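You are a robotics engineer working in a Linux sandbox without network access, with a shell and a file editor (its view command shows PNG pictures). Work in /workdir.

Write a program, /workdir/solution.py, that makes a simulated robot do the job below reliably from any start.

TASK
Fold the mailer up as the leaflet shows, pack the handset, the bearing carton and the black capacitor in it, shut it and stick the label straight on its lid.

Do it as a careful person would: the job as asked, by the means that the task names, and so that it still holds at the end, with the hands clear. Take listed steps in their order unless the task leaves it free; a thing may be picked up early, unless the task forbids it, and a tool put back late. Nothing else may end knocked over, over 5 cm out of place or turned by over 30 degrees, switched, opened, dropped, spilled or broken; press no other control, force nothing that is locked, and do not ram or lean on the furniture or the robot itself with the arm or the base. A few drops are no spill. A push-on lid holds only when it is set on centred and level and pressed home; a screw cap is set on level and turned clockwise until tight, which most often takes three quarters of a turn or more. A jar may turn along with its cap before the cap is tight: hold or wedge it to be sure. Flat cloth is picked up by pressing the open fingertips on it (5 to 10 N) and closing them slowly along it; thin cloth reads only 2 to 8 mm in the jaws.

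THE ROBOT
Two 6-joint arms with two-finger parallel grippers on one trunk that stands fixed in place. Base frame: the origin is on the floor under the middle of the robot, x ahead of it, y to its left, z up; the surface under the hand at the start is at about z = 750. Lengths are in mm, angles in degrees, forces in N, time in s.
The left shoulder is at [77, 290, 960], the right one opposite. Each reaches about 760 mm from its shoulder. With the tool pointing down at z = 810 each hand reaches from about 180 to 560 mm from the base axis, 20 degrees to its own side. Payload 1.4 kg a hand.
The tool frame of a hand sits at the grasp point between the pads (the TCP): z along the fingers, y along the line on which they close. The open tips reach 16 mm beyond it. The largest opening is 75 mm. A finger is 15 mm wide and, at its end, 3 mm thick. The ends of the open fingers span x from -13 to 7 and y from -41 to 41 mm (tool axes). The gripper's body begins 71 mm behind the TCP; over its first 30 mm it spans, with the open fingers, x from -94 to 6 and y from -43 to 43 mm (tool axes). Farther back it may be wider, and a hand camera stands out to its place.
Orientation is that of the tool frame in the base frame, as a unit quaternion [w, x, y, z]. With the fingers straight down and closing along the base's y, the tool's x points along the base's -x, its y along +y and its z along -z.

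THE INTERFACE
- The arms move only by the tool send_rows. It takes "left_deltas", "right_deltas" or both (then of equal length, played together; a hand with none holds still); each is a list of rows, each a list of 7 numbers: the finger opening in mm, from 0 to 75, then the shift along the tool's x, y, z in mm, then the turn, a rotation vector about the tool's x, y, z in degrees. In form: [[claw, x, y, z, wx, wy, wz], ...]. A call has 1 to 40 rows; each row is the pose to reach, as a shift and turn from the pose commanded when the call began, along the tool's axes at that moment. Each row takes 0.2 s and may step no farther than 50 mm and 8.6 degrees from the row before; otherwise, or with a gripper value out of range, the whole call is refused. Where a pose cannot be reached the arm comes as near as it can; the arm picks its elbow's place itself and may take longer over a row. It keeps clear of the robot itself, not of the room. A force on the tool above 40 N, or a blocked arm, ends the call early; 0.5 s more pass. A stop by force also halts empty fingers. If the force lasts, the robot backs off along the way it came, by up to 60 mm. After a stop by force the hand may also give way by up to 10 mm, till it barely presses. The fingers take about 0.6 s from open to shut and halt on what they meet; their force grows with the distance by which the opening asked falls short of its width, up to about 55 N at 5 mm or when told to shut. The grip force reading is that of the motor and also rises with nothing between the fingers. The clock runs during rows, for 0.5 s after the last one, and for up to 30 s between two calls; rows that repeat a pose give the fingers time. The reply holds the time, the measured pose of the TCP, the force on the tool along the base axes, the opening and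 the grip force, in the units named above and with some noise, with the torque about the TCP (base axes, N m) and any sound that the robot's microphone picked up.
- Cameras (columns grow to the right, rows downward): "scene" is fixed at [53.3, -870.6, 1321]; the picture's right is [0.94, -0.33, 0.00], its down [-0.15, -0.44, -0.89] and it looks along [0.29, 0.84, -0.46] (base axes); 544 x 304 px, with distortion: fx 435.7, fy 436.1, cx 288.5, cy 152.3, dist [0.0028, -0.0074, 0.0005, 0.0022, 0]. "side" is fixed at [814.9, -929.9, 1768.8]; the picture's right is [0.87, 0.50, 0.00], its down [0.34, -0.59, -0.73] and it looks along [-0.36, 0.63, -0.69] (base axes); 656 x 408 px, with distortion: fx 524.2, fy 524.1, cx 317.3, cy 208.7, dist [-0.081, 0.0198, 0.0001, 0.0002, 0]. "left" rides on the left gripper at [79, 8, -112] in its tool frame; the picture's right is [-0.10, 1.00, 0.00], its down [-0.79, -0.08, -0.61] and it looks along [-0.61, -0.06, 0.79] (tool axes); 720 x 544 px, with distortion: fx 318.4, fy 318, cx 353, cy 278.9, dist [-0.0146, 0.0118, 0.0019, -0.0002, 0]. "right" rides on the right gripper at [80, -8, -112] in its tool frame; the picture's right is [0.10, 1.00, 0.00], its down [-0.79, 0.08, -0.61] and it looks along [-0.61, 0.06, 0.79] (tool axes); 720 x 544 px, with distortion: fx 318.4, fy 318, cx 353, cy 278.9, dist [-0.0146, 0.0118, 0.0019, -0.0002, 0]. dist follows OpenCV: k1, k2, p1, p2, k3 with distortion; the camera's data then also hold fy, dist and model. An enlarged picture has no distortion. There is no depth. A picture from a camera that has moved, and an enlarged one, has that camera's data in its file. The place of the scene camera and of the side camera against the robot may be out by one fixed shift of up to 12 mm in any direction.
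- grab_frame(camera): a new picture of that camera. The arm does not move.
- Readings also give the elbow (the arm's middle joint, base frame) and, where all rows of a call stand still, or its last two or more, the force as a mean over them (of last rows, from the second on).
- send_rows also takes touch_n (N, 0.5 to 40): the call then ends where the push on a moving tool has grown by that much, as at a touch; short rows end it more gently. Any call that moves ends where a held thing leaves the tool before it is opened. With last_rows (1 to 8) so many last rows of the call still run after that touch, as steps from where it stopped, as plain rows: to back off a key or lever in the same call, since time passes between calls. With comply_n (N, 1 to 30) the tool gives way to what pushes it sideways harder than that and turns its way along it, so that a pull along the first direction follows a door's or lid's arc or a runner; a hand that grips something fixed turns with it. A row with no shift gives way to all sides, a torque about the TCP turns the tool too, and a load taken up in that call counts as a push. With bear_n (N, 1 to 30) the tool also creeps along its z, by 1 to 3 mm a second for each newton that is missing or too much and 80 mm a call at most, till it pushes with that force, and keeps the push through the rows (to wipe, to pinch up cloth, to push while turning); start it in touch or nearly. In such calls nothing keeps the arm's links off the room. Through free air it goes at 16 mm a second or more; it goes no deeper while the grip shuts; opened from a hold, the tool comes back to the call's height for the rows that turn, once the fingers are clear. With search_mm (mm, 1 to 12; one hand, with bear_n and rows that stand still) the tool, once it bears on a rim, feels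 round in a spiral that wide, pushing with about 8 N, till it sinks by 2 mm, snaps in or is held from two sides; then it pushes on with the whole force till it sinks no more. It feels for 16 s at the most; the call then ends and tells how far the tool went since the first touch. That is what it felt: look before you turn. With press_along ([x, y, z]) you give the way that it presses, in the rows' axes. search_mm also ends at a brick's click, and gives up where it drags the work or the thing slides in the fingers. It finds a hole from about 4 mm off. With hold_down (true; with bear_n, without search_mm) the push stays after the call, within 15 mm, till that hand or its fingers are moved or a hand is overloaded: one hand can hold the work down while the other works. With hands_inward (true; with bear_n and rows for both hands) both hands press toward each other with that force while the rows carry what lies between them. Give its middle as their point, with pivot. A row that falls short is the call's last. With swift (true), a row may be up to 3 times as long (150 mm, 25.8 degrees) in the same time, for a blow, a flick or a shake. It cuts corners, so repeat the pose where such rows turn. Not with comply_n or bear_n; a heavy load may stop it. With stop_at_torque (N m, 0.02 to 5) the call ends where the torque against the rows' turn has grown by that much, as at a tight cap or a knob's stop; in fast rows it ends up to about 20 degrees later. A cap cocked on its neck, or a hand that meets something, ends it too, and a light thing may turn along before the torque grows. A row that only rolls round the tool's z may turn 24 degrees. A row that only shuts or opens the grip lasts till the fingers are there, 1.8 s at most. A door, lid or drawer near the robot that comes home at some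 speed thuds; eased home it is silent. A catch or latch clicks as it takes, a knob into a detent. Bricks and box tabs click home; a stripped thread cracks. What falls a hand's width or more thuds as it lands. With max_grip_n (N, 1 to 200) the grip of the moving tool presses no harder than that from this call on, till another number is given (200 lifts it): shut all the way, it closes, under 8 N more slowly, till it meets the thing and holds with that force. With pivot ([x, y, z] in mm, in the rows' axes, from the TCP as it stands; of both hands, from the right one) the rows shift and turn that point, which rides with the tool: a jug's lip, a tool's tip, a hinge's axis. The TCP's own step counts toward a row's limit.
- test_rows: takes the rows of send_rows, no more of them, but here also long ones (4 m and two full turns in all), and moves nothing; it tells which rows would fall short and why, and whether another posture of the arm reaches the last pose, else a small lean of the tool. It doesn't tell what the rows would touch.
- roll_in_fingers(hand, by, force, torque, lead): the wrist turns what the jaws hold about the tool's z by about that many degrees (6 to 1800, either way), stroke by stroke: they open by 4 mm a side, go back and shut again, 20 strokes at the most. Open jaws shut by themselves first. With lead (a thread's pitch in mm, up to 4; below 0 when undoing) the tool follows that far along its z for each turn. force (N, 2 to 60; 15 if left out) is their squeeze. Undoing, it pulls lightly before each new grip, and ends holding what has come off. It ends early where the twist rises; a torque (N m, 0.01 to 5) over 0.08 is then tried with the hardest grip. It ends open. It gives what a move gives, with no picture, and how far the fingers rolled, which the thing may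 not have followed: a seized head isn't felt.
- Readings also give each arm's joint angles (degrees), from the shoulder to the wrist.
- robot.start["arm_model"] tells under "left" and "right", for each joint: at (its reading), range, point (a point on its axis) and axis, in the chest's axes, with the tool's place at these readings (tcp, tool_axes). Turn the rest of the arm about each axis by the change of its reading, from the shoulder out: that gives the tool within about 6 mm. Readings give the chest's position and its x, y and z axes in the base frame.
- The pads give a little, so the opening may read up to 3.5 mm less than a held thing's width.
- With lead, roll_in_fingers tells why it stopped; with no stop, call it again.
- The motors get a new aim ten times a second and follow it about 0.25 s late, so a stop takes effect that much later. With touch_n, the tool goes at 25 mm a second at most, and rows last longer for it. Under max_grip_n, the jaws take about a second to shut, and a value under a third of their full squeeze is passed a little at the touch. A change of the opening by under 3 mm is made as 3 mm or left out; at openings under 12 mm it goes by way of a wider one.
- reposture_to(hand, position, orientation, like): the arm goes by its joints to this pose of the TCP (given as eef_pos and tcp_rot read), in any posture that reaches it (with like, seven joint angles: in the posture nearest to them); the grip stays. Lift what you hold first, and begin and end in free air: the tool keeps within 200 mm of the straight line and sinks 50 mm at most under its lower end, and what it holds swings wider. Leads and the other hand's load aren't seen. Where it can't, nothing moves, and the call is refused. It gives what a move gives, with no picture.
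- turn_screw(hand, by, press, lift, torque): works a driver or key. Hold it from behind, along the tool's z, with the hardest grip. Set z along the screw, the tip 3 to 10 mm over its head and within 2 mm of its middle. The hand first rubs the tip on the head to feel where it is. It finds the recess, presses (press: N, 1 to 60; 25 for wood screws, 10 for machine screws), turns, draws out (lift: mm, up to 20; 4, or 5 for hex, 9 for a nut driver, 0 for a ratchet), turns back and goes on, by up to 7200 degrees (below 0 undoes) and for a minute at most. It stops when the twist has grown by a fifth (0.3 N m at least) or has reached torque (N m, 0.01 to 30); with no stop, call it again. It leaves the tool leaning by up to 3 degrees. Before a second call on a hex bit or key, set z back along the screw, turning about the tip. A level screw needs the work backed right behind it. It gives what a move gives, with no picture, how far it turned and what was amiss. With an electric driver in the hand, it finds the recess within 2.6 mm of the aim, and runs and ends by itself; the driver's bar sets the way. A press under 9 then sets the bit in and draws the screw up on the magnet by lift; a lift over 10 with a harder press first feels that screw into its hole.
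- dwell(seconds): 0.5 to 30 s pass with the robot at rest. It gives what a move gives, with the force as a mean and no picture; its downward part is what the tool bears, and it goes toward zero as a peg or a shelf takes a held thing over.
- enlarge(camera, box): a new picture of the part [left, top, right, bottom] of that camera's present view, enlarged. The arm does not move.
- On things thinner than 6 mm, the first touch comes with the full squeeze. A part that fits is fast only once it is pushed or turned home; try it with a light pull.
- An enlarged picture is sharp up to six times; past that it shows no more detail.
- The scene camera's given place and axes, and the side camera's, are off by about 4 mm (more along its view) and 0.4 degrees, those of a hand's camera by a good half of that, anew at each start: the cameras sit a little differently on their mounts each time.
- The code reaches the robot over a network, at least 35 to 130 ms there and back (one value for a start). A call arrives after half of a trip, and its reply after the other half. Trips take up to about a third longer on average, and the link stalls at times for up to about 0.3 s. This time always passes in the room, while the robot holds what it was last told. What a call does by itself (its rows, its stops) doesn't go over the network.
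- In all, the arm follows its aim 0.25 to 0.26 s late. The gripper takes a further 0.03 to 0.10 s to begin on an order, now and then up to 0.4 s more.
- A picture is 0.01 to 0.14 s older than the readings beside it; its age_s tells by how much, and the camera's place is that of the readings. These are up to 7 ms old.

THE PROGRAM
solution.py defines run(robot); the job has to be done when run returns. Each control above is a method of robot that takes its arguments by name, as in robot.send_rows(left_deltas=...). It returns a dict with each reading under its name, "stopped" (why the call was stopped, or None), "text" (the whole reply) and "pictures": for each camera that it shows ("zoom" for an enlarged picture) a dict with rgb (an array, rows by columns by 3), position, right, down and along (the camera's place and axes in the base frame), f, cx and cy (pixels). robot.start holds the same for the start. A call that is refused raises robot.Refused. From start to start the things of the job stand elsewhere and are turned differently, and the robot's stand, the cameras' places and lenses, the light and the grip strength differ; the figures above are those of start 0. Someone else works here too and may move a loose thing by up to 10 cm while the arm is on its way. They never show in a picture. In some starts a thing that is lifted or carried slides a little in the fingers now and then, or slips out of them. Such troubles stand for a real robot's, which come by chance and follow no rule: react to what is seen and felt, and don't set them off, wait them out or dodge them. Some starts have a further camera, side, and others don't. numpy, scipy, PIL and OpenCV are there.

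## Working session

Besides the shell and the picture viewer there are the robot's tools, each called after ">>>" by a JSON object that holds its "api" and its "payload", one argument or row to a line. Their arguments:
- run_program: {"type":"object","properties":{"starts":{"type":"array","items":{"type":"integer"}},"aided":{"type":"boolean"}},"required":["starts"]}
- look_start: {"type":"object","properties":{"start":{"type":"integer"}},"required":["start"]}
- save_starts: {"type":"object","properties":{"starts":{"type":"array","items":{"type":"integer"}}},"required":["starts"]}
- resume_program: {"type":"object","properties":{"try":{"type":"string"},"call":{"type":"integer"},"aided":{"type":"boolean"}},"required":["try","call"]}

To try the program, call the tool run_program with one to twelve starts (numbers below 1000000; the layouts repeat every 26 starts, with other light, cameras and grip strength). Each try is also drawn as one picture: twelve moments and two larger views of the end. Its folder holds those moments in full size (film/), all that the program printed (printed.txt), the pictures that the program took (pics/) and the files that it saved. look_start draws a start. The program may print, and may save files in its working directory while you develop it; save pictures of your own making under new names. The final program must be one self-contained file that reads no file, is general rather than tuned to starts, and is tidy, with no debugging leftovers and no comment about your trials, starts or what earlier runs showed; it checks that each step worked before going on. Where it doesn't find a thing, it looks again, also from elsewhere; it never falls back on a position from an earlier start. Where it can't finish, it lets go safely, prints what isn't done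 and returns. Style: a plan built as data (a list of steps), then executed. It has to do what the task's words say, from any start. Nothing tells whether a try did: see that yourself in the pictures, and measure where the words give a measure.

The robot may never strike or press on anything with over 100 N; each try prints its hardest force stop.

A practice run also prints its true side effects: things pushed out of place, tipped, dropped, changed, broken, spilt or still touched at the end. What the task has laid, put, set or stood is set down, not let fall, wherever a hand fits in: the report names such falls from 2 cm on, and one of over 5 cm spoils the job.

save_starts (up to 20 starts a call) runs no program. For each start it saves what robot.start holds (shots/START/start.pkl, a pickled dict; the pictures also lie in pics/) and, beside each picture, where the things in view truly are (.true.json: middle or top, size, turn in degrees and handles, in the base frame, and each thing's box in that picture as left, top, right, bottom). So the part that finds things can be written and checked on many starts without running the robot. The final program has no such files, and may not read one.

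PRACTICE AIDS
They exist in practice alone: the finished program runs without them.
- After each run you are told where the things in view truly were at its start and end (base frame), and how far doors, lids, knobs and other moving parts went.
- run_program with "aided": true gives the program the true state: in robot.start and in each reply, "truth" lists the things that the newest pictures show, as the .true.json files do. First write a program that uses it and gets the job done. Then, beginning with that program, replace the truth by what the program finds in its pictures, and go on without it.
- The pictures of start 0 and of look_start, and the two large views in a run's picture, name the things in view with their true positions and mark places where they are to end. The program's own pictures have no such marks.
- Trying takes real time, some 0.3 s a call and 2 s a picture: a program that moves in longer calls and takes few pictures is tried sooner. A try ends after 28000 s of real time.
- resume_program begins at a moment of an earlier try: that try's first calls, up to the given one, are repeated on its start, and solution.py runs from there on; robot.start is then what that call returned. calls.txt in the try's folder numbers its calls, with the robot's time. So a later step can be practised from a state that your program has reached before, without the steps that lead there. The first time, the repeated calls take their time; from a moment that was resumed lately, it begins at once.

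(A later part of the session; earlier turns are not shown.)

View /workdir/dev/m.png

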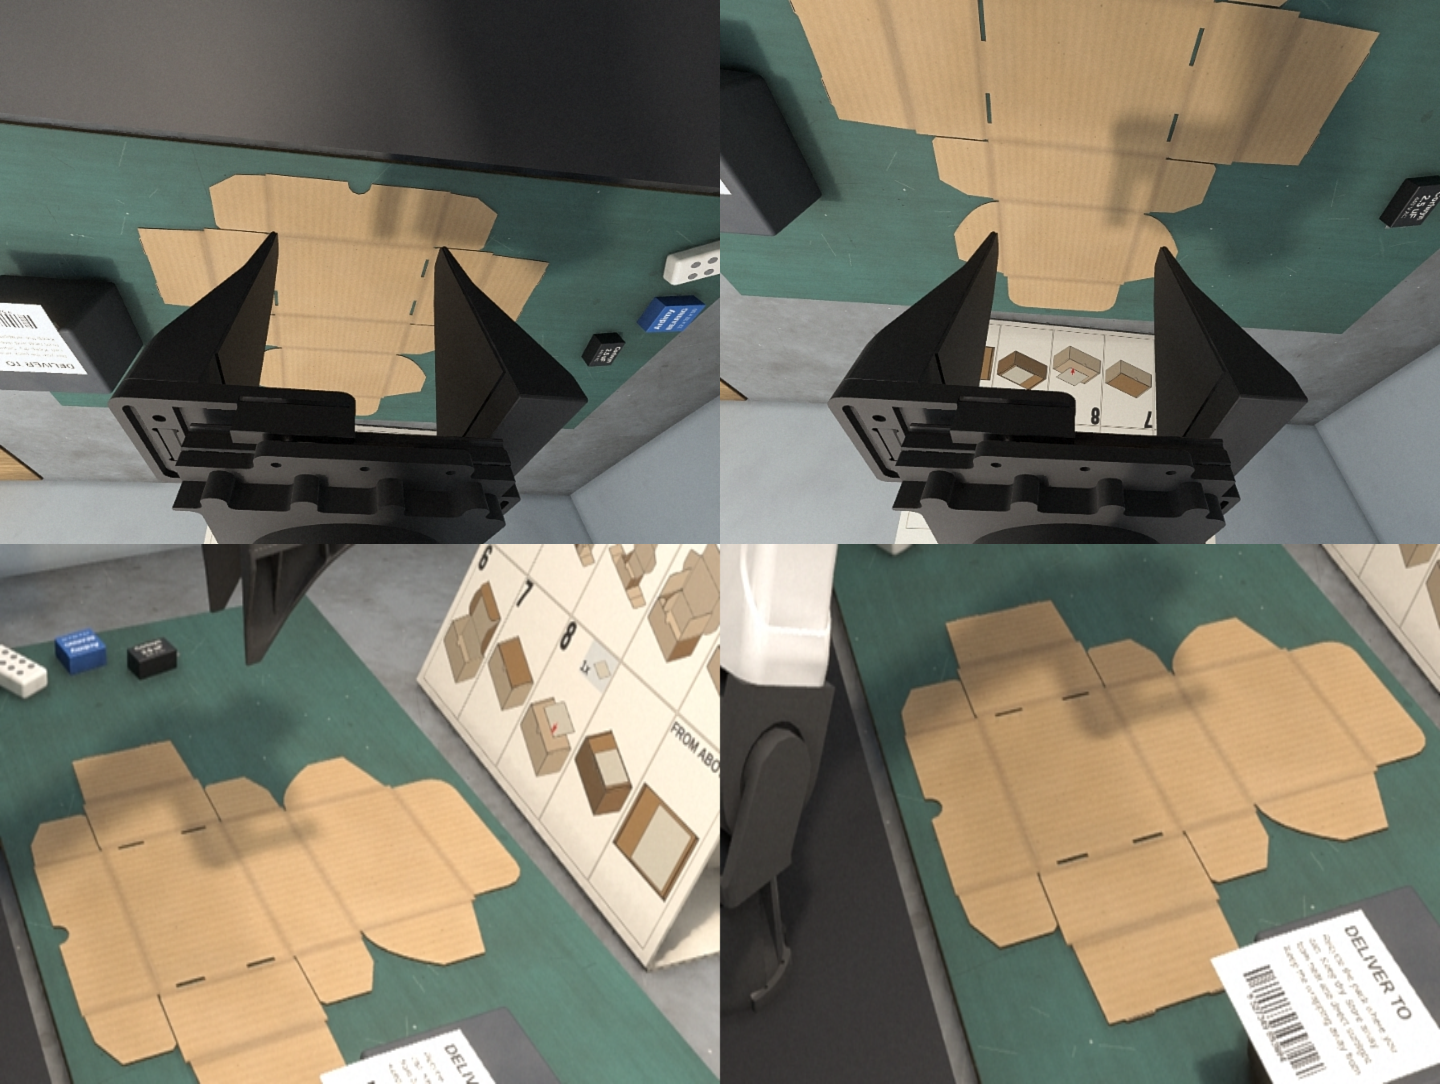

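```bash
mkdir -p /workdir/src /workdir/exp && cd /workdir && cat > src/a_base.py <<'E'
import numpy as np
import cv2
from scipy.spatial.transform import Rotation as Rot

HANDS = ('left', 'right')
SIGN = {'left': 1, 'right': -1}
DOWN = np.diag([-1.0, 1.0, -1.0])
JOINT_RANGE = np.array([[-148, 173], [-88, 118], [2, 175], [-88, 88], [2, 178], [-118, 118]], float)


def rx(deg):
    c, s = np.cos(np.radians(deg)), np.sin(np.radians(deg))
    return np.array([[1, 0, 0], [0, c, -s], [0, s, c]])


def ry(deg):
    c, s = np.cos(np.radians(deg)), np.sin(np.radians(deg))
    return np.array([[c, 0, s], [0, 1, 0], [-s, 0, c]])


def rz(deg):
    c, s = np.cos(np.radians(deg)), np.sin(np.radians(deg))
    return np.array([[c, -s, 0], [s, c, 0], [0, 0, 1]])


def turn(vector):
    """The rotation matrix of a rotation vector in degrees."""
    return cv2.Rodrigues(np.radians(np.asarray(vector, float)))[0]


def turn_vector(matrix):
    return Rot.from_matrix(matrix).as_rotvec(degrees=True)


def unit(v):
    v = np.asarray(v, float)
    return v / np.linalg.norm(v)


def pose(position=(0, 0, 0), rotation=None):
    T = np.eye(4)
    T[:3, 3] = position
    if rotation is not None:
        T[:3, :3] = rotation
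    return T


def inv(T):
    return pose(-T[:3, :3].T @ T[:3, 3], T[:3, :3].T)


def apply(T, points):
    return np.asarray(points, float) @ T[:3, :3].T + T[:3, 3]


def blend(A, B, t):
    w = turn_vector(A[:3, :3].T @ B[:3, :3])
    return pose(A[:3, 3] + t * (B[:3, 3] - A[:3, 3]), A[:3, :3] @ turn(w * t))


def gap(A, B):
    """Distance in mm and angle in degrees between two poses."""
    return np.linalg.norm(B[:3, 3] - A[:3, 3]), np.linalg.norm(turn_vector(A[:3, :3].T @ B[:3, :3]))


def link_frames(hand, q):
    """Frames of the turret, upper arm, forearm, wrist link, roll motor and tool."""
    s = SIGN[hand]
    turret = pose((60, 300 * s, 960), rz(-s * q[0]))
    upper = turret @ pose((20, 0, 0), ry(q[1]))
    fore = upper @ pose((0, 0, 264), ry(q[2] - 90))
    wrist = fore @ pose((245, 0, 60), ry(q[3] - 90))
    motor = wrist @ pose((0, 0, -74), rx(s * (q[4] - 90)))
    tool = motor @ pose(rotation=rz(s * q[5])) @ pose((-44, 0, -166.3), DOWN)
    return turret, upper, fore, wrist, motor, tool


def forward(hand, q):
    return link_frames(hand, q)[-1]


def inverse(hand, T):
    """Joint angles for a tool pose, or None where it is too far away."""
    s = SIGN[hand]
    w = apply(T, (-44, 0, -166.3)) - (60, 300 * s, 960)
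    yaw = np.degrees(np.arctan2(w[1], w[0]))
    M = rz(-yaw) @ T[:3, :3] @ DOWN
    pitch = np.arctan2(M[0, 2], M[2, 2])
    side = np.degrees(np.arcsin(np.clip(-M[1, 2], -1, 1)))
    roll = np.degrees(np.arctan2(M[1, 0], M[1, 1]))
    r = np.hypot(w[0], w[1]) - 20 + 74 * np.sin(pitch)
    z = w[2] + 74 * np.cos(pitch)
    fore = np.hypot(245, 60)
    c = (r * r + z * z - 264 ** 2 - fore ** 2) / (2 * 264 * fore)
    if abs(c) > 1:
        return None
    bend = np.arccos(c)
    q2 = np.degrees(np.arctan2(r, z) - np.arctan2(fore * np.sin(bend), 264 + fore * c))
    q3 = np.degrees(bend + np.arctan2(60, 245))
    return np.array([-s * yaw, q2, q3, 180 + np.degrees(pitch) - q2 - q3, 90 + s * side, s * roll])


def joint_margin(hand, T):
    """Degrees left to the nearest joint limit or to the stretched elbow; below 0 out of reach."""
    q = inverse(hand, T)
    if q is None:
        return -90.0
    return min((q - JOINT_RANGE[:, 0]).min(), (JOINT_RANGE[:, 1] - q).min(), q[2] - 24)


def read_pose(reading, hand):
    w, x, y, z = reading[hand + '_tcp_rot']
    return pose(reading[hand + '_eef_pos'], Rot.from_quat([x, y, z, w]).as_matrix())


def read_joints(reading, hand):
    return np.delete(np.array(reading[hand + '_joint angles'], float), 2)
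E
cat > src/x_exp.py <<'E'
import pickle, os
np.set_printoptions(precision=1, suppress=True, linewidth=200)
class X:
    def __init__(s, robot, state=None):
        s.robot=robot; s.r=robot.start; s.n=0; s.log=[]
        s.cmd={h:read_pose(s.r,h) for h in HANDS}; s.grip={h:75. for h in HANDS}
        if state: s.cmd,s.grip,s.n=state
    def note(s,r,kind):
        s.n+=1; s.last=r
        if 'left_eef_pos' in r: s.r=r
        s.log.append(dict(n=s.n,kind=kind,r={k:v for k,v in r.items() if k!='pictures'},state=({h:s.cmd[h].copy() for h in HANDS},dict(s.grip),s.n)))
        pickle.dump(s.log,open('log.pkl','wb'))
    def go(s, left=None, right=None, gl=None, gr=None, mm=25, deg=6, hold=0, quiet=False, **kw):
        P={h:(p if isinstance(p,list) else [p]) for h,p in (('left',left),('right',right)) if p is not None}
        for h,g in (('left',gl),('right',gr)):
            if g is not None:
                s.grip[h]=g; P.setdefault(h,[s.cmd[h]])
        K=max(len(p) for p in P.values())
        P={h:[s.cmd[h]]+p+[p[-1]]*(K-len(p)) for h,p in P.items()}
        rows={h:[] for h in P}
        for k in range(K):
            n=max(int(np.ceil(max(gap(p[k],p[k+1])[0]/mm,gap(p[k],p[k+1])[1]/deg,1e-3))) for p in P.values())
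            for h,p in P.items(): rows[h]+=[blend(p[k],p[k+1],(i+1)/n) for i in range(n)]
        for h in P:
            rows[h]+=[rows[h][-1]]*hold
            m=min(joint_margin(h,T) for T in rows[h])
            if m<0.5: print('!!! margin',h,m,[inverse(h,T) for T in rows[h] if joint_margin(h,T)==m][:1])
        N=len(rows[h])
        for a in range(0,N,40):
            args={}
            for h in P:
                D=[inv(s.cmd[h])@T for T in rows[h][a:a+40]]
                args[h+'_deltas']=[[float(s.grip[h]),*map(float,d[:3,3]),*map(float,turn_vector(d[:3,:3]))] for d in D]
                s.cmd[h]=rows[h][a:a+40][-1]
            r=s.robot.send_rows(**args,**kw); s.note(r,'rows')
            t=r['text'].split('clock')[0].strip()
            if r['stopped'] or t: print('  TEXT',r['stopped'],t)
            if r['stopped']:
                for h in P: s.cmd[h]=read_pose(r,h)
                break
        if not quiet:
            for h in P:
                T=read_pose(r,h)
                print(s.n,'t%.0f'%r['clock'],h[0],T[:3,3],'err',T[:3,3]-s.cmd[h][:3,3],turn_vector(T[:3,:3]@s.cmd[h][:3,:3].T),'F',np.array(r[h+'_ft_force']),'w',r[h+'_gripper_width'])
        return r
    def pic(s,cam,name=None,box=None):
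        r=s.robot.enlarge(camera=cam,box=[float(b) for b in box]) if box is not None else s.robot.grab_frame(camera=cam)
        s.note(r,'pic'); p=r['pictures']['zoom' if box is not None else cam]
        if name:
            cv2.imwrite(name+'.png',p['rgb'][:,:,::-1]); p['reading']={k:v for k,v in s.r.items() if k not in('pictures','truth','text')}; p['truth']=r.get('truth'); p['cam']=cam; pickle.dump(p,open(name+'.pkl','wb'))
        return p
    def zoom(s,cam,point,half,name=None):
        c=s.robot.start['pictures'][cam] if cam in s.robot.start.get('pictures',{}) else CAMS[cam]
        d=np.array(point,float)-c['position']; z=d@c['along']
        u=c['cx']+c['f']*(d@c['right'])/z; v=c['cy']+c['f']*(d@c['down'])/z; w=half*c['f']/z
        H,W=c['rgb'].shape[:2] if 'rgb' in c else c['shape']; h=w*H/W
        u=np.clip(u,w,W-w); v=np.clip(v,h,H-h)
        return s.pic(cam,name,[u-w,v-h,u+w,v+h])
    def angles(s):
        t=s.last.get('truth') or []
        if isinstance(t,dict): t=t['things']
        out=[]
        for o in t:
            if 'now' in o: out.append('%s %.0f'%(''.join(w[0] for w in o['name'].split()[1:]),o['now']))
            elif o['name']=='mailer': out.append('M %s yaw %s tilt %s'%(o['centre'],o['yaw']+90,o['tilt']))
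        print('    ',', '.join(sorted(out)))
E
cat > build.py <<'E'
import sys, pickle, re
import numpy as np
parts=[a for a in sys.argv[1:] if not a.startswith('@')]
out='\n\n'.join(open(p).read() for p in parts)
for a in sys.argv[1:]:
    if a.startswith('@'):   # @run:call  -> embed state
        run,call=a[1:].split(':')
        import glob,base64
        d=glob.glob('runs/%s_*'%run)[0]
        log=pickle.load(open(d+'/log.pkl','rb'))
        st=[l for l in log if l['n']==int(call)][0]['state']
        out+='\nimport base64\nSTATE=pickle.loads(base64.b64decode(%r))\n'%base64.b64encode(pickle.dumps(st))
        s=pickle.load(open('shots/%d/start.pkl'%(int(d.split('start')[1].split('_')[0])%26),'rb'))
        cams={c:{**{k:v for k,v in p.items() if k!='rgb'},'shape':p['rgb'].shape[:2]} for c,p in s['pictures'].items()}
        out+='CAMS=pickle.loads(base64.b64decode(%r))\n'%base64.b64encode(pickle.dumps(cams))
        print(d)
open('solution.py','w').write(out)
compile(out,'s','exec')
E
cat > exp/e1.py <<'E'
def run(robot):
    print('cwd',os.getcwd(),os.path.exists('/workdir/runs'))
    x=X(robot)
    for h in HANDS: print(gap(forward(h,read_joints(x.r,h)),read_pose(x.r,h)), inverse(h,read_pose(x.r,h))-read_joints(x.r,h))
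    # views of the blank
    x.go(left=pose((250,300,950),DOWN),right=pose((250,-400,950),DOWN))
    x.zoom('side',(400,-90,763),330,'side0')
    x.zoom('side',(290,-90,763),200,'side1')
    x.zoom('side',(500,-90,763),200,'side2')
    k=0
    for h,p,R in [('right',(330,-90,900),ry(15)),('right',(420,-90,900),ry(10)),('right',(330,-200,860),ry(20)),('right',(400,-150,840),rz(60)@ry(20)),('right',(480,-120,850),ry(0)),('right',(520,-120,850),ry(-15)),('right',(300,-130,830),ry(20)),('right',(360,-150,900),rz(90)),('right',(300,-150,900),rz(-40)),('right',(360,-100,880),rz(30)@rx(35))]:
        x.go(**{h:pose(p,R@DOWN)}); x.pic(h,'v%d'%k); k+=1
    # fingers seen by the other hand
    x.go(right=pose((330,-150,900),DOWN))
    x.go(left=pose((330,60,900),rz(-90)@ry(-40)@DOWN))
    x.pic('left','f0'); x.pic('left','f0z',[240,20,480,200])
    x.go(right=pose((330,-150,900),rz(90)@DOWN))
    x.pic('left','f1'); x.pic('left','f1z',[240,20,480,200])
    x.go(gr=0,hold=3)
    x.pic('left','f2'); x.pic('left','f2z',[240,20,480,200]); x.pic('right','f3')
    x.angles()
E
python3 build.py src/a_base.py src/x_exp.py exp/e1.py
```

```text
(no output)
```

>>> {"api": "run_program", "payload": {
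  "starts": [0],
  "aided": true
}}

```text
start 0: the program ran to its end; ended at 45 s after 35 calls; force stops 0; side effects: none; picture: runs/006_start0/film.png
truly, at the start (base frame, mm): mailer middle [337.0, -90.0, 763.0], turned -90.0 degrees; handset middle [257.0, 289.0, 770.0], turned 30.0 degrees; mailer inside top [341.0, -90.0, 764.0], turned -90.0 degrees; bearing carton middle [340.0, 298.0, 770.0], turned -171.0 degrees; black capacitor middle [414.0, 258.0, 771.0], turned 12.0 degrees; label middle [377.0, -410.0, 837.0], turned -90.0 degrees; mailer left inner wall middle [337.0, 93.0, 763.0], turned to -0.0 degrees (shut 90.0, open 0.0); mailer left wall top middle [337.0, 60.0, 763.0], turned to -0.0 degrees (shut 90.0, open 0.0); mailer left outer wall middle [337.0, 27.0, 763.0], turned to 0.0 degrees (shut 90.0, open 0.0); mailer left front ear middle [252.0, 18.0, 763.0], turned to -0.0 degrees (shut 90.0, open 0.0); mailer front wall middle [250.0, -90.0, 763.0], turned to 0.0 degrees (shut 90.0, open 0.0); mailer left back ear middle [422.0, 18.0, 763.0], turned to 0.0 degrees (shut 90.0, open 0.0); mailer right front ear middle [252.0, -198.0, 763.0], turned to -0.0 degrees (shut 90.0, open 0.0); mailer right outer wall middle [337.0, -207.0, 763.0], turned to 0.0 degrees (shut 90.0, open 0.0); mailer right wall top middle [337.0, -240.0, 763.0], turned to -0.0 degrees (shut 90.0, open 0.0); mailer back wall middle [424.0, -90.0, 763.0], turned to -0.0 degrees (shut 90.0, open 0.0)
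truly, at the end (base frame, mm): mailer middle [337.0, -90.0, 763.0], turned -90.0 degrees; handset middle [257.0, 289.0, 770.0], turned 30.0 degrees; mailer inside top [341.0, -90.0, 764.0], turned -90.0 degrees; bearing carton middle [340.0, 298.0, 770.0], turned -171.0 degrees; black capacitor middle [414.0, 258.0, 771.0], turned 12.0 degrees; label middle [377.0, -410.0, 837.0], turned -90.0 degrees; mailer left wall top middle [337.0, 60.0, 763.0], turned to -0.0 degrees (shut 90.0, open 0.0); mailer left outer wall middle [337.0, 27.0, 763.0], turned to 0.0 degrees (shut 90.0, open 0.0); mailer left inner wall middle [337.0, 93.0, 763.0], turned to -0.0 degrees (shut 90.0, open 0.0); mailer right outer wall middle [337.0, -207.0, 763.0], turned to 0.0 degrees (shut 90.0, open 0.0); mailer right front ear middle [252.0, -198.0, 763.0], turned to -0.0 degrees (shut 90.0, open 0.0); mailer front wall middle [250.0, -90.0, 763.0], turned to 0.0 degrees (shut 90.0, open 0.0); mailer right wall top middle [337.0, -240.0, 763.0], turned to -0.0 degrees (shut 90.0, open 0.0); mailer left front ear middle [252.0, 18.0, 763.0], turned to -0.0 degrees (shut 90.0, open 0.0); mailer left back ear middle [422.0, 18.0, 763.0], turned to 0.0 degrees (shut 90.0, open 0.0); mailer right back ear middle [422.0, -198.0, 763.0], turned to 0.0 degrees (shut 90.0, open 0.0)
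truly, parts that move: mailer left inner wall turns from 90 (shut) to 0 (open) degrees: -0 at the start, -0 to -0 on the way, -0 at the end; mailer left wall top turns from 90 (shut) to 0 (open) degrees: -0 at the start, -0 to -0 on the way, -0 at the end; mailer left outer wall turns from 90 (shut) to 0 (open) degrees: 0 at the start, 0 to 0 on the way, 0 at the end; mailer left front ear turns from 90 (shut) to 0 (open) degrees: -0 at the start, -0 to -0 on the way, -0 at the end; mailer front wall turns from 90 (shut) to 0 (open) degrees: 0 at the start, 0 to 0 on the way, 0 at the end; mailer left back ear turns from 90 (shut) to 0 (open) degrees: 0 at the start, 0 to 0 on the way, 0 at the end; mailer right front ear turns from 90 (shut) to 0 (open) degrees: -0 at the start, -0 to -0 on the way, -0 at the end; mailer right outer wall turns from 90 (shut) to 0 (open) degrees: 0 at the start, 0 to 0 on the way, 0 at the end
cwd /workdir/runs/006_start0 True
(np.float64(0.5140182124012789), np.float64(0.08556720980169312)) [ 0.1 -0.   0.1  0.   0.   0. ]
(np.float64(0.49329400006749774), np.float64(0.11355978454082107)) [-0.  -0.1 -0.1  0.  -0.  -0. ]
1 t3 l [252.6 300.  950.9] err [2.6 0.  0.9] [0.5 0.2 0.3] F [ 1.2 -2.1  0.1] w 75.1
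1 t3 r [ 247.3 -399.8  950.4] err [-2.7  0.2  0.4] [-0.2  0.2 -0.1] F [-1.6  2.  -1.3] w 75.1
5 t7 r [328.3 -93.4 902.2] err [-1.7 -3.4  2.2] [ 0.1 -0.7  0.2] F [-4.  -2.6 -0.8] w 75.1
!!! margin right -2.9362106395013257 [array([25.9, 56.9, 41.2, 90.9, 85.6, 25.6])]
7 t8 r [409.2 -88.7 901.6] err [-10.8   1.3   1.6] [ 0.4 -0.  -0.3] F [-4.8 -1.4 -0.6] w 75.1
9 t10 r [ 320.5 -200.8  857.6] err [-9.5 -0.8 -2.4] [-0.2  1.  -0.2] F [ 4.   0.4 -0.5] w 75.1
11 t13 r [ 390.2 -151.   842. ] err [-9.8 -1.   2. ] [ 0.4 -0.  -0.7] F [2.8 1.8 0.7] w 75.1
13 t16 r [ 469.4 -120.7  843.4] err [-10.6  -0.7  -6.6] [-0.5  0.8  0.5] F [ 0.3  0.1 -0.3] w 75.1
15 t17 r [ 509.9 -121.2  842.7] err [-10.1  -1.2  -7.3] [-0.1  1.2 -0.1] F [ 5.7  3.1 -0.6] w 75.1
17 t20 r [ 291.  -131.   826.4] err [-9.  -1.  -3.6] [-0.1  0.4 -0.1] F [ 0.2 -0.7 -0.6] w 75.1
19 t24 r [ 351.2 -150.8  897.6] err [-8.8 -0.8 -2.4] [-0.2  0.6 -0.6] F [2.9 1.9 0.4] w 75.1
21 t29 r [ 292.6 -150.   898.9] err [-7.4  0.  -1.1] [-0.1  0.5  0.4] F [ 1.1  0.7 -0.5] w 75.1
23 t32 r [ 349.7 -100.3  881.3] err [-10.3  -0.3   1.3] [-0.1 -0.  -0.2] F [-4.4 -2.2  0.2] w 75.1
25 t34 r [ 323.7 -149.5  897.1] err [-6.3  0.5 -2.9] [0.5 0.7 0.1] F [ 2.5  0.1 -0.1] w 75.1
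26 t38 l [329.   64.1 899.6] err [-1.   4.1 -0.4] [0.5 0.6 0.6] F [ 0.1 -0.4  0.2] w 75.1
29 t42 r [ 321.6 -151.3  898.1] err [-8.4 -1.3 -1.9] [-0.1  0.6 -0.5] F [ 2.8  1.9 -0.3] w 75.1
32 t44 r [ 320.  -151.8  898.3] err [-10.   -1.8  -1.7] [-0.2  0.6 -0.3] F [ 0.4  0.1 -0.4] w 0.0
     M [337.0, -90.0, 763.0] yaw 0.0 tilt 0, fw 0, lbe 0, lfe -0, liw -0, low 0, lwt -0, rbe 0, rfe -0, row 0, rwt -0
```

```bash
cd /workdir && cat > dev/mont.py <<'E'
import sys, cv2, numpy as np, glob
# usage: mont.py run cols width name...
d=sorted(glob.glob('/workdir/runs/%s_*'%sys.argv[1]))[0]; cols=int(sys.argv[2]); W=int(sys.argv[3])
ims=[]
for n in sys.argv[4:]:
    for f in sorted(glob.glob(d+'/'+n+'.png')):
        im=cv2.imread(f); im=cv2.resize(im,(W,int(im.shape[0]*W/im.shape[1])),interpolation=cv2.INTER_AREA)
        cv2.putText(im,f.split('/')[-1][:-4],(4,16),0,0.55,(0,0,255),2); ims.append(im)
rows=[]
for i in range(0,len(ims),cols):
    r=ims[i:i+cols]; H=max(a.shape[0] for a in r)
    r=[np.pad(a,((0,H-a.shape[0]),(0,0),(0,0))) for a in r]+[np.zeros((H,W,3),np.uint8)]*(cols-len(r))
    rows.append(np.hstack(r))
cv2.imwrite('/workdir/dev/m.png',np.vstack(rows))
E
python3 dev/mont.py 006 3 500 'f*' | true; python3 dev/mont.py 006 3 500 f0 f1 f3 f0z f1z f2z
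```

```text
(no output)
```

View /workdir/dev/m.png

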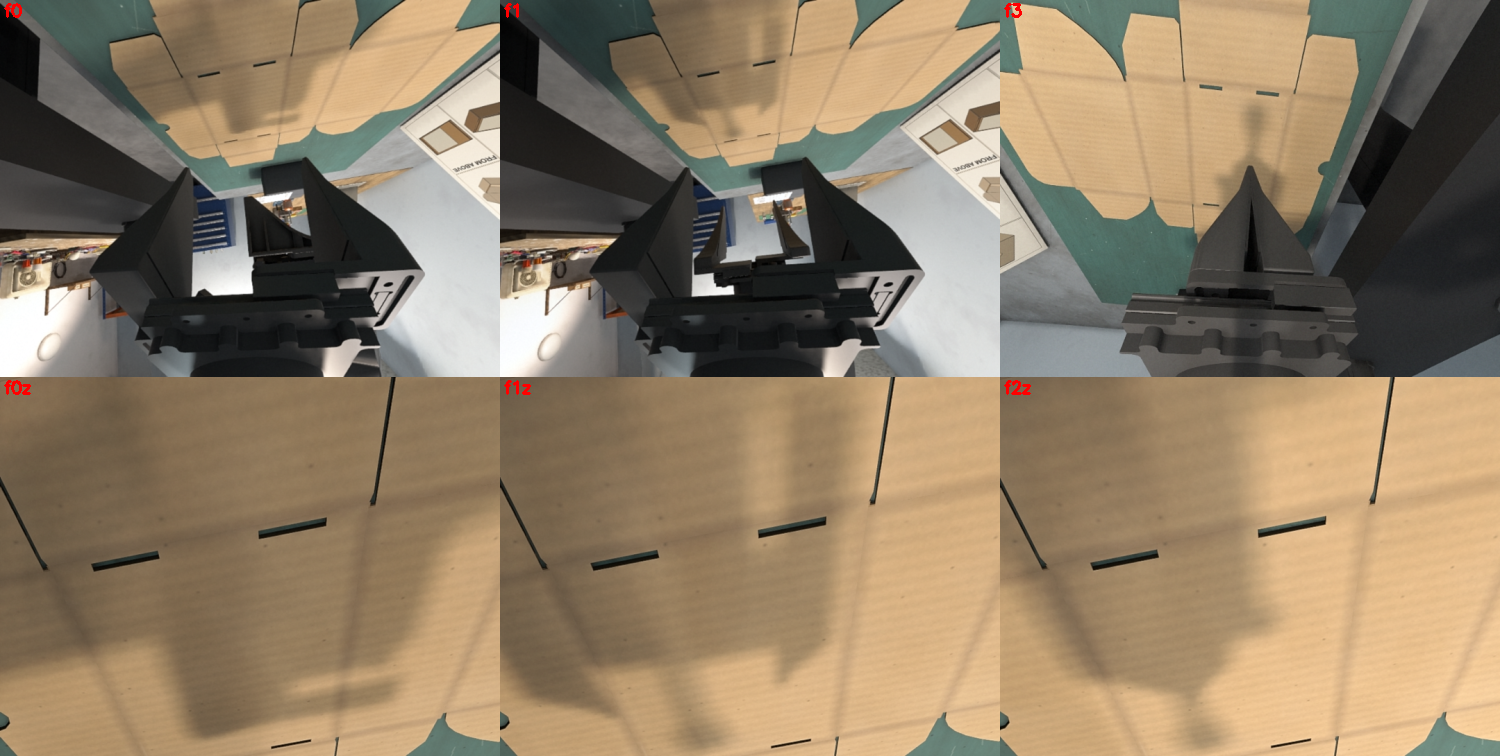

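```bash
cd /workdir && cat > dev/rect.py <<'E'
import sys, pickle, numpy as np, cv2
def proj(p,X):
    d=X-np.array(p['position']); z=d@np.array(p['along']); x=d@np.array(p['right'])/z; y=d@np.array(p['down'])/z
    k=p.get('dist',[0]*5); r2=x*x+y*y; g=1+k[0]*r2+k[1]*r2*r2
    xd=x*g+2*k[2]*x*y+k[3]*(r2+2*x*x); yd=y*g+k[2]*(r2+2*y*y)+2*k[3]*x*y
    return np.stack([p['f']*xd+p['cx'],p.get('fy',p['f'])*yd+p['cy']],-1)
def rect(p,c,x0,x1,y0,y1,s,z=763.5):
    xs=np.arange(x0,x1,1/s); ys=np.arange(y1,y0,-1/s)
    X,Y=np.meshgrid(xs,ys); uv=proj(p,np.stack([X+c[0],Y+c[1],X*0+z],-1)).astype(np.float32)
    return cv2.remap(p['rgb'],uv[...,0],uv[...,1],cv2.INTER_CUBIC)
if __name__=='__main__':
    ims=[]
    for n in('side1','side2'):
        p=pickle.load(open('runs/006_start0/%s.pkl'%n,'rb')); ims.append(rect(p,(337,-90),-140,310,-230,230,2.6))
    im=ims[0].copy(); im[:,600:]=ims[1][:,600:]
    im=im[:,:,::-1].copy()
    for x in range(-120,310,20):
        u=int((x+140)*2.6); cv2.putText(im,str(x),(u-12,12),0,0.4,(255,255,255),1)
        for y in range(-220,230,20):
            v=int((230-y)*2.6); cv2.circle(im,(u,v),1,(0,0,255),-1)
    for y in range(-220,230,20): cv2.putText(im,str(y),(0,int((230-y)*2.6)+4),0,0.4,(255,255,255),1)
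    cv2.imwrite('dev/m.png',im)
E
python3 dev/rect.py
```

```text
(no output)
```

View /workdir/dev/m.png

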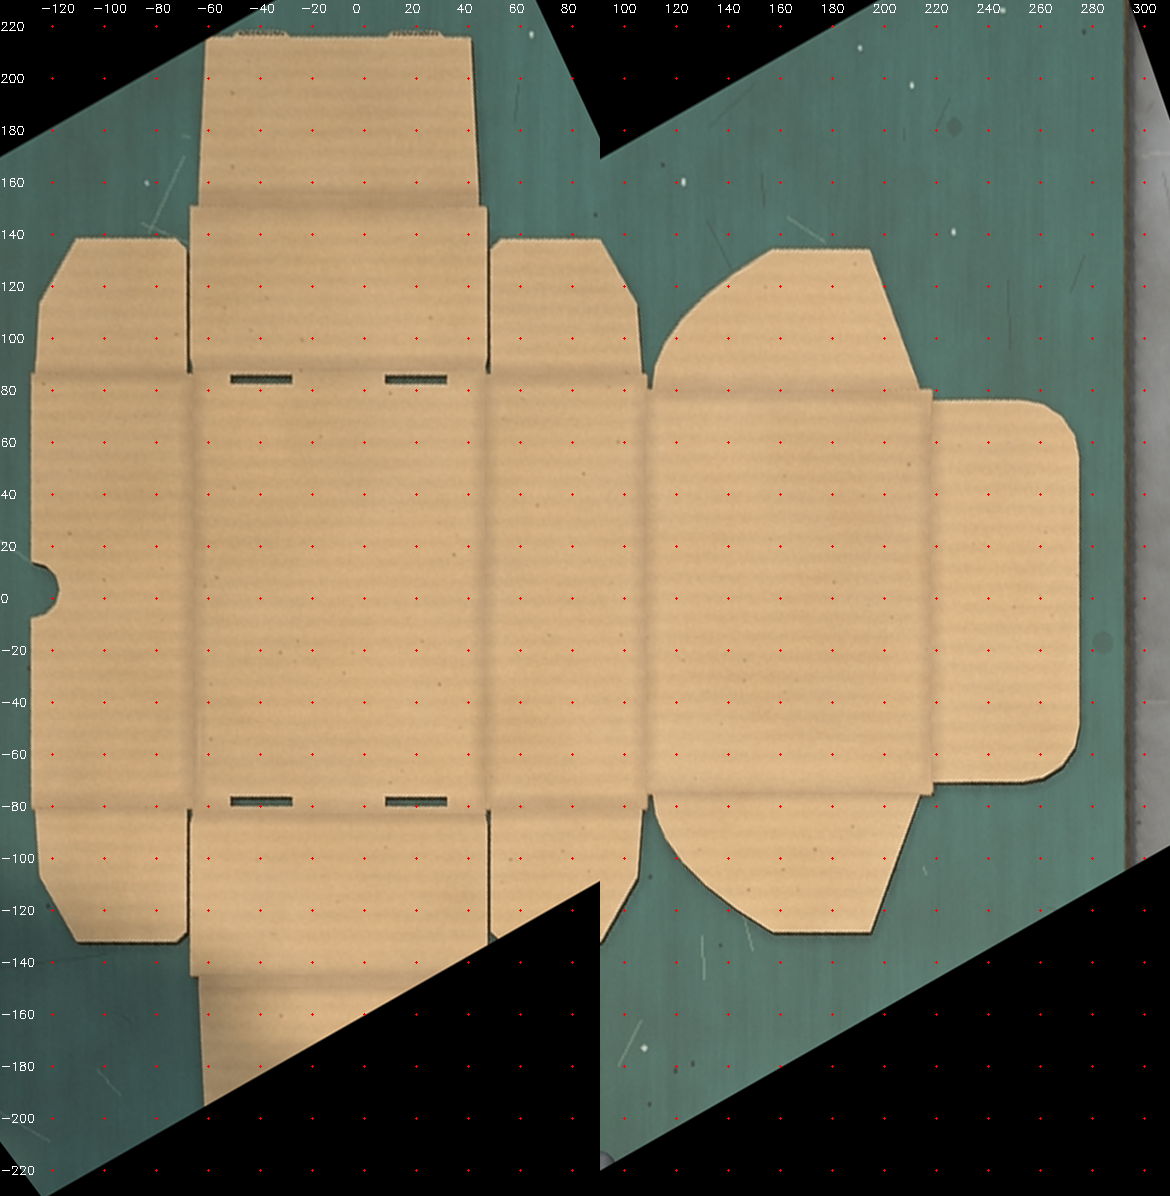

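```bash
cd /workdir && cat > src/b_model.py <<'E'
BOARD_Z = 762.0
CARD = 1.6


def mirrored(points):
    return [(x, -y) for x, y in points[::-1]]


def build_panels():
    """The flat blank in its own frame: name -> (parent, point on the crease, fold axis, outline)."""
    notch = [(-118 + 10.5 * np.sin(a), -10.5 * np.cos(a)) for a in np.linspace(0, np.pi, 7)]
    corner = [(263 + 22 * np.sin(a), 51 + 22 * np.cos(a)) for a in np.linspace(0, np.pi / 2, 5)]
    ear = [(58, 83.3), (58.2, 131), (62.1, 135), (101, 135), (114.8, 110.6), (116.4, 83.3)]
    wing = [(121, 77.5), (121.7, 86.4), (125.6, 96), (131.3, 104.1), (139, 111.8), (152.5, 121.8),
            (166.7, 130.8), (204.8, 130.8), (223.3, 77.5)]
    panels = {
        'floor': (None, None, None, [(-56, -86), (-56, 86), (56, 86), (56, -86)]),
        'front': ('floor', (-56, 0), (0, 1), [(-56, 83.3), (-56, -83.3), (-118, -83.3)] + notch + [(-118, 83.3)]),
        'back': ('floor', (56, 0), (0, -1), [(56, -83.3), (56, 83.3), (118, 83.3), (118, -83.3)]),
        'lid': ('back', (118, 0), (0, -1), [(118, -77.5), (118, 77.5), (228.3, 77.5), (228.3, -77.5)]),
        'tuck': ('lid', (228.3, 0), (0, -1), [(228.3, -73), (228.3, 73)] + corner + mirrored(corner)),
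    }
    for side, s in (('L', 1), ('R', -1)):
        for name, parent, crease, outline in (
                ('front_ear', 'front', 83.3, [(-x, y) for x, y in ear[::-1]]),
                ('back_ear', 'back', 83.3, ear),
                ('outer', 'floor', 86, [(-57, 86), (-57, 147.6), (57, 147.6), (57, 86)]),
                ('top', 'outer' + side, 147.8, [(-53.7, 147.8), (-53.7, 152.6), (53.7, 152.6), (53.7, 147.8)]),
                ('inner', 'top' + side, 152.6, [(-53.7, 152.6), (-51, 212.6), (51, 212.6), (53.7, 152.6)]),
                ('wing', 'lid', 77.5, wing)):
            panels[name + side] = (parent, (0, s * crease), (s, 0), outline if s > 0 else mirrored(outline))
    return {name: (parent, point, axis, np.array(outline, float))
            for name, (parent, point, axis, outline) in panels.items()}


PANELS = build_panels()
CREASES = [name for name in PANELS if name != 'floor']


def panel_poses(floor, angles):
    """For every panel, the map from flat blank coordinates to the base frame."""
    poses = {'floor': floor}
    for name in CREASES:
        parent, point, axis, _ = PANELS[name]
        angle = angles.get(name, 0.0)
        R = rx(axis[0] * angle) if axis[0] else ry(axis[1] * angle)
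        p = np.array([point[0], point[1], 0.0])
        poses[name] = poses[parent] @ pose(p - R @ p, R)
    return poses


def inside(outline, points):
    """Which of the 2-d points lie in the polygon."""
    a, b = outline[:, None, :], np.roll(outline, -1, 0)[:, None, :]
    x, y = points[:, 0], points[:, 1]
    dy = b[..., 1] - a[..., 1]
    cross = a[..., 0] + (y - a[..., 1]) * (b[..., 0] - a[..., 0]) / np.where(dy == 0, 1e-9, dy)
    return (((a[..., 1] > y) != (b[..., 1] > y)) & (x < cross)).sum(0) % 2 == 1
E
cat > dev/pnp.py <<'E'
import pickle,sys
exec(open('src/a_base.py').read()); exec(open('src/b_model.py').read())
from scipy.optimize import least_squares
from scipy.ndimage import map_coordinates
np.set_printoptions(precision=2,suppress=True,linewidth=200)
def samples(step=6):
    P=[];N=[]
    for n,(par,pt,ax,o) in PANELS.items():
        for a,b in zip(o,np.roll(o,-1,0)):
            L=np.linalg.norm(b-a); k=int(L/step)
            if k<1: continue
            t=(b-a)/L; nr=np.array([-t[1],t[0]])
            if inside(o,((a+b)/2+nr*.3)[None])[0]: nr=-nr
            for f in (np.arange(k)+.5)/k: P.append(a+f*(b-a)); N.append(nr)
    P=np.array(P);N=np.array(N); ok=np.ones(len(P),bool)
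    for n,(par,pt,ax,o) in PANELS.items():
        for d in (1,3,5): ok&=~inside(o,P+N*d)
    return P[ok],N[ok]
SP,SN=samples()
def campose(p): return pose(p['position'],Rot.from_matrix(np.array([p['right'],p['down'],p['along']]).T).as_matrix())
def proj(p,C,X):
    d=apply(inv(C),X); z=np.maximum(d[:,2],1); x=d[:,0]/z; y=d[:,1]/z
    k=p.get('dist',[0]*5); r2=x*x+y*y; g=1+k[0]*r2+k[1]*r2*r2
    xd=x*g+2*k[2]*x*y+k[3]*(r2+2*x*x); yd=y*g+k[2]*(r2+2*y*y)+2*k[3]*x*y
    return np.stack([p['f']*xd+p['cx'],p.get('fy',p['f'])*yd+p['cy']],-1)
def fit(p,M,out=None):
    im=cv2.GaussianBlur(p['rgb'].astype(np.float32),(0,0),0.8); F=im[...,0]-0.8*im[...,1]
    green=(im[...,1]-im[...,0])/(im.sum(2)+20)
    C=campose(p); X=apply(M,np.c_[SP,SP[:,0]*0+.8]); Xn=apply(M,np.c_[SP+SN,SP[:,0]*0+.8])
    for R in (30,20,12,8,5,4):
        uv=proj(p,C,X); t=proj(p,C,apply(M,np.c_[SP+SN[:,::-1]*[1,-1],SP[:,0]*0+.8]))-uv; n=t[:,::-1]*[1,-1]; n/=np.linalg.norm(n,axis=1)[:,None]+1e-9
        n*=np.sign(((proj(p,C,Xn)-uv)*n).sum(1))[:,None]
        s=np.arange(-R,R+.1,.5); Q=uv[:,None]+s[None,:,None]*n[:,None]
        v=map_coordinates(F,[Q[...,1],Q[...,0]],order=1,cval=np.nan); g=v[:,:-2]-v[:,2:]
        g=np.nan_to_num(g,nan=-9); j=g.argmax(1); i=np.arange(len(j)); jj=np.clip(j,1,g.shape[1]-2)
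        off=s[jj+1]+.25*(g[i,jj-1]-g[i,jj+1])/np.minimum(g[i,jj-1]-2*g[i,jj]+g[i,jj+1],-1e-3)
        E=uv+off[:,None]*n; o=E+4*n
        ok=(g.max(1)>6)&(map_coordinates(green,[o[:,1],o[:,0]],order=1)>0.03)&(j==jj)&(apply(inv(C),X)[:,2]>30)
        f=lambda d:((proj(p,C@pose(d[:3],turn(d[3:])),X[ok])-E[ok])*n[ok]).sum(1)
        r=least_squares(f,np.zeros(6),loss='cauchy',f_scale=R/6); C=C@pose(r.x[:3],turn(r.x[3:]))
    if out:
        v=p['rgb'][:,:,::-1].copy()
        for u,k in zip(proj(p,C,X),ok):
            if abs(u).max()<2000: cv2.circle(v,tuple(int(round(a)) for a in u),1,(0,0,255) if k else (255,0,0),-1)
        cv2.imwrite(out,v)
    return C,ok.sum(),np.median(abs(r.fun))
if __name__=='__main__':
  M=pose((337,-90,762.8))
  for n in ['v%d'%i for i in range(10)]+['f3','f0']:
    p=pickle.load(open('runs/006_start0/%s.pkl'%n,'rb')); h=p['cam']
    C,k,res=fit(p,M,'runs/006_start0/%s_fit.png'%n); T=read_pose(p['reading'],h); Tt=C@inv(campose(p))@T
    q=read_joints(p['reading'],h)
    print(n,k,'%.2f'%res,'dp',Tt[:3,3]-T[:3,3],'dw',turn_vector(Tt[:3,:3]@T[:3,:3].T),'q',q,'dq',inverse(h,Tt)-q)
E
python3 dev/pnp.py; python3 dev/mont.py 006 3 480 v0_fit v2_fit v3_fit v5_fit v7_fit v9_fit
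```

```text
v0 160 0.24 dp [-0.35  0.59 -4.87] dw [-0.03 -3.67  0.4 ] q [30.4 36.4 78.3 77.7 82.8 29.4] dq [ 0.9  -3.    4.56 -4.88  1.75  0.84]
v1 138 0.24 dp [-1.79  1.94 -3.95] dw [-0.12 -3.62  0.57] q [26.4 52.8 48.5 87.5 85.1 26.3] dq [ 1.04 -4.71  8.23 -6.79  1.72  0.65]
v2 128 0.26 dp [-0.58 -0.59 -5.54] dw [-0.8 -3.4  0.8] q [15.3 35.3 94.  70.9 84.6 14.6] dq [ 0.85 -2.42  3.69 -4.25  1.64  0.57]
v3 131 0.12 dp [ 2.55  3.46 -3.05] dw [ 0.09 -3.71  0.46] q [ 31.4  51.2  68.8  77.5  98.9 -26.6] dq [ 0.94 -2.04  3.62 -4.53  1.67  1.01]
v4 96 0.32 dp [-1.56  2.17 -1.72] dw [-0.82 -3.19  0.33] q [21.7 56.6 52.1 72.2 90.2 21.2] dq [ 0.97 -3.82  7.11 -5.91  1.91  0.67]
v5 92 0.28 dp [-1.71  1.95  0.55] dw [-0.68 -3.13 -0.22] q [21.6 50.  63.5 53.6 95.2 21.1] dq [ 0.9  -3.22  5.9  -5.16  1.97  0.69]
v6 126 0.24 dp [ 0.07 -0.25 -6.01] dw [-0.21 -3.6   0.6 ] q [27.2 37.3 98.3 62.8 81.  25.8] dq [ 0.75 -2.23  3.49 -4.52  1.65  0.73]
v7 173 0.16 dp [2.15 4.78 0.77] dw [-0.09 -3.48  0.08] q [ 33.4  20.   99.9  60.7  89.7 -56. ] dq [ 1.43 -1.59  2.09 -3.29  2.11  1.36]
v8 147 0.24 dp [-2.89  1.93 -1.2 ] dw [-0.4  -3.31  0.18] q [ 24.5   8.  114.8  57.6  89.9  64.2] dq [ 1.63 -2.89  3.14 -2.97  1.74  1.33]
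v9 125 0.19 dp [-0.4   0.47 -5.95] dw [-0.93 -3.55  0.26] q [ 20.3  35.   88.5  63.1  55.7 -11.5] dq [ 0.88 -2.55  4.   -5.03  1.99  0.97]
f3 152 0.25 dp [2.32 4.78 1.05] dw [ 0.12 -3.49  0.07] q [ 36.3  14.5 107.1  59.1  89.8 -53.3] dq [ 1.54 -1.6   1.79 -3.12  2.09  1.36]
f0 182 0.12 dp [-0.46 -7.92  6.12] dw [-0.68 -5.77 -0.83] q [ 31.3   7.5 119.1  30.4  57.  -51. ] dq [ 2.42 -3.51  3.5  -5.56  3.    0.39]
```

View /workdir/dev/m.png

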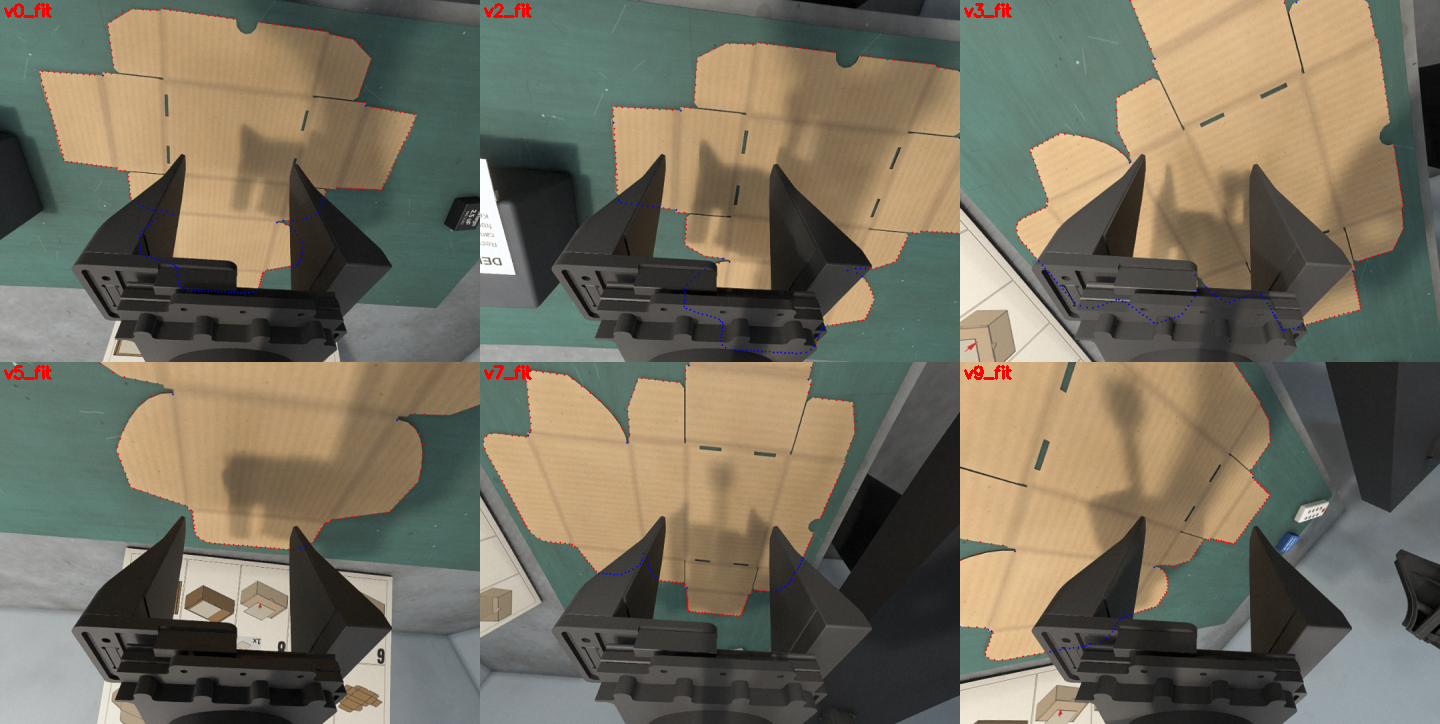

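```bash
cd /workdir && cat > dev/kin1.py <<'E'
exec(open('dev/pnp.py').read().split("if __name__")[0])
M=pose((337,-90,762.8)); D=[]
for n in ['v%d'%i for i in range(10)]+['f3']:
    p=pickle.load(open('runs/006_start0/%s.pkl'%n,'rb')); h=p['cam']
    C,k,res=fit(p,M); T=read_pose(p['reading'],h); D.append((inverse(h,T),inv(T)@campose(p),C))
print(D[0][1],D[5][1])
def lever(h,q):
    F=link_frames(h,q); out=[]
    com=[apply(F[1],(0,0,132)),apply(F[2],(125,0,55)),apply(F[3],(0,0,-40)),apply(F[4],(0,0,-20)),apply(F[5],(-40,0,-100))]; m=[1.47,.98,.47,.4,.7]
    ax=[None,F[1][:3,1],F[2][:3,1],F[3][:3,1],F[4][:3,0]*SIGN[h],F[4][:3,2]*SIGN[h]]; o=[None,F[1],F[2],F[3],F[4],F[4]]
    return np.array([0]+[sum(np.cross(com[j]-o[i][:3,3],(0,0,-9.81e-3*m[j]))@ax[i] for j in range(i-1,5)) for i in range(1,6)])
for use in ((1,0,0,0),(1,1,0,0),(1,1,1,0),(1,1,0,1),(1,1,1,1)):
    def res(x,show=False):
        r=[]
        for q,K,C in D:
            Cm=forward('right',q+x[:6]+use[2]*x[12:18]*lever('right',q)+use[3]*x[18:24]*(q-[0,40,80,60,90,0])/60)@K@pose(use[1]*x[6:9],turn(use[1]*x[9:12]))
            r.append(np.r_[Cm[:3,3]-C[:3,3],turn_vector(Cm[:3,:3]@C[:3,:3].T)*4])
        if show: return np.array(r)
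        return np.r_[np.ravel(r),x[:6]/10,x[6:9]/5,x[9:12]/.6,x[12:]/3]
    s=least_squares(res,np.zeros(24)); print(use,s.x,'rms',res(s.x,1).std(0))
E
python3 dev/kin1.py
```

```text
[[   0.1    -0.79   -0.61   78.59]
 [   1.      0.08    0.06   -6.9 ]
 [   0.     -0.61    0.79 -111.92]
 [   0.      0.      0.      1.  ]] [[   0.1    -0.79   -0.61   79.36]
 [   1.      0.08    0.06   -6.69]
 [  -0.     -0.61    0.79 -111.71]
 [   0.      0.      0.      1.  ]]
(1, 0, 0, 0) [ 1.04 -2.25  3.49 -4.13  1.85  0.67  0.    0.    0.    0.    0.    0.    0.    0.    0.    0.    0.    0.    0.    0.    0.    0.    0.    0.  ] rms [2.51 2.47 2.53 0.84 0.82 0.53]
(1, 1, 0, 0) [ 1.44 -1.78  3.23 -4.33  1.85  1.09 -3.52 -0.44 -2.93 -0.1  -0.04  0.15  0.    0.    0.    0.    0.    0.    0.    0.    0.    0.    0.    0.  ] rms [1.7  2.06 2.09 1.18 1.12 0.55]
(1, 1, 1, 0) [ 1.46 -3.39  2.69 -3.47  1.85  1.14 -3.8  -2.01 -0.35 -0.12 -0.01  0.15 -0.    0.14  0.03  1.08  0.34  0.42  0.    0.    0.    0.    0.    0.  ] rms [1.58 1.93 1.08 0.96 1.45 0.54]
(1, 1, 0, 1) [ 0.79 -2.14  3.19 -3.68  1.87  1.15 -3.4  -1.87 -0.61 -0.07  0.02  0.16  0.    0.   -0.    0.   -0.   -0.    1.46 -0.15 -1.47 -1.92 -0.26 -0.33] rms [1.22 1.15 1.31 0.98 1.45 0.74]
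(1, 1, 1, 1) [ 0.75  1.14  2.18 -3.59  1.88  1.16 -3.46 -2.11 -0.59 -0.13  0.02  0.16  0.   -0.32  0.19  0.17 -2.51  0.82  1.57  2.25 -1.37 -1.65 -1.54 -0.35] rms [1.12 1.18 1.25 0.96 1.36 0.76]
```

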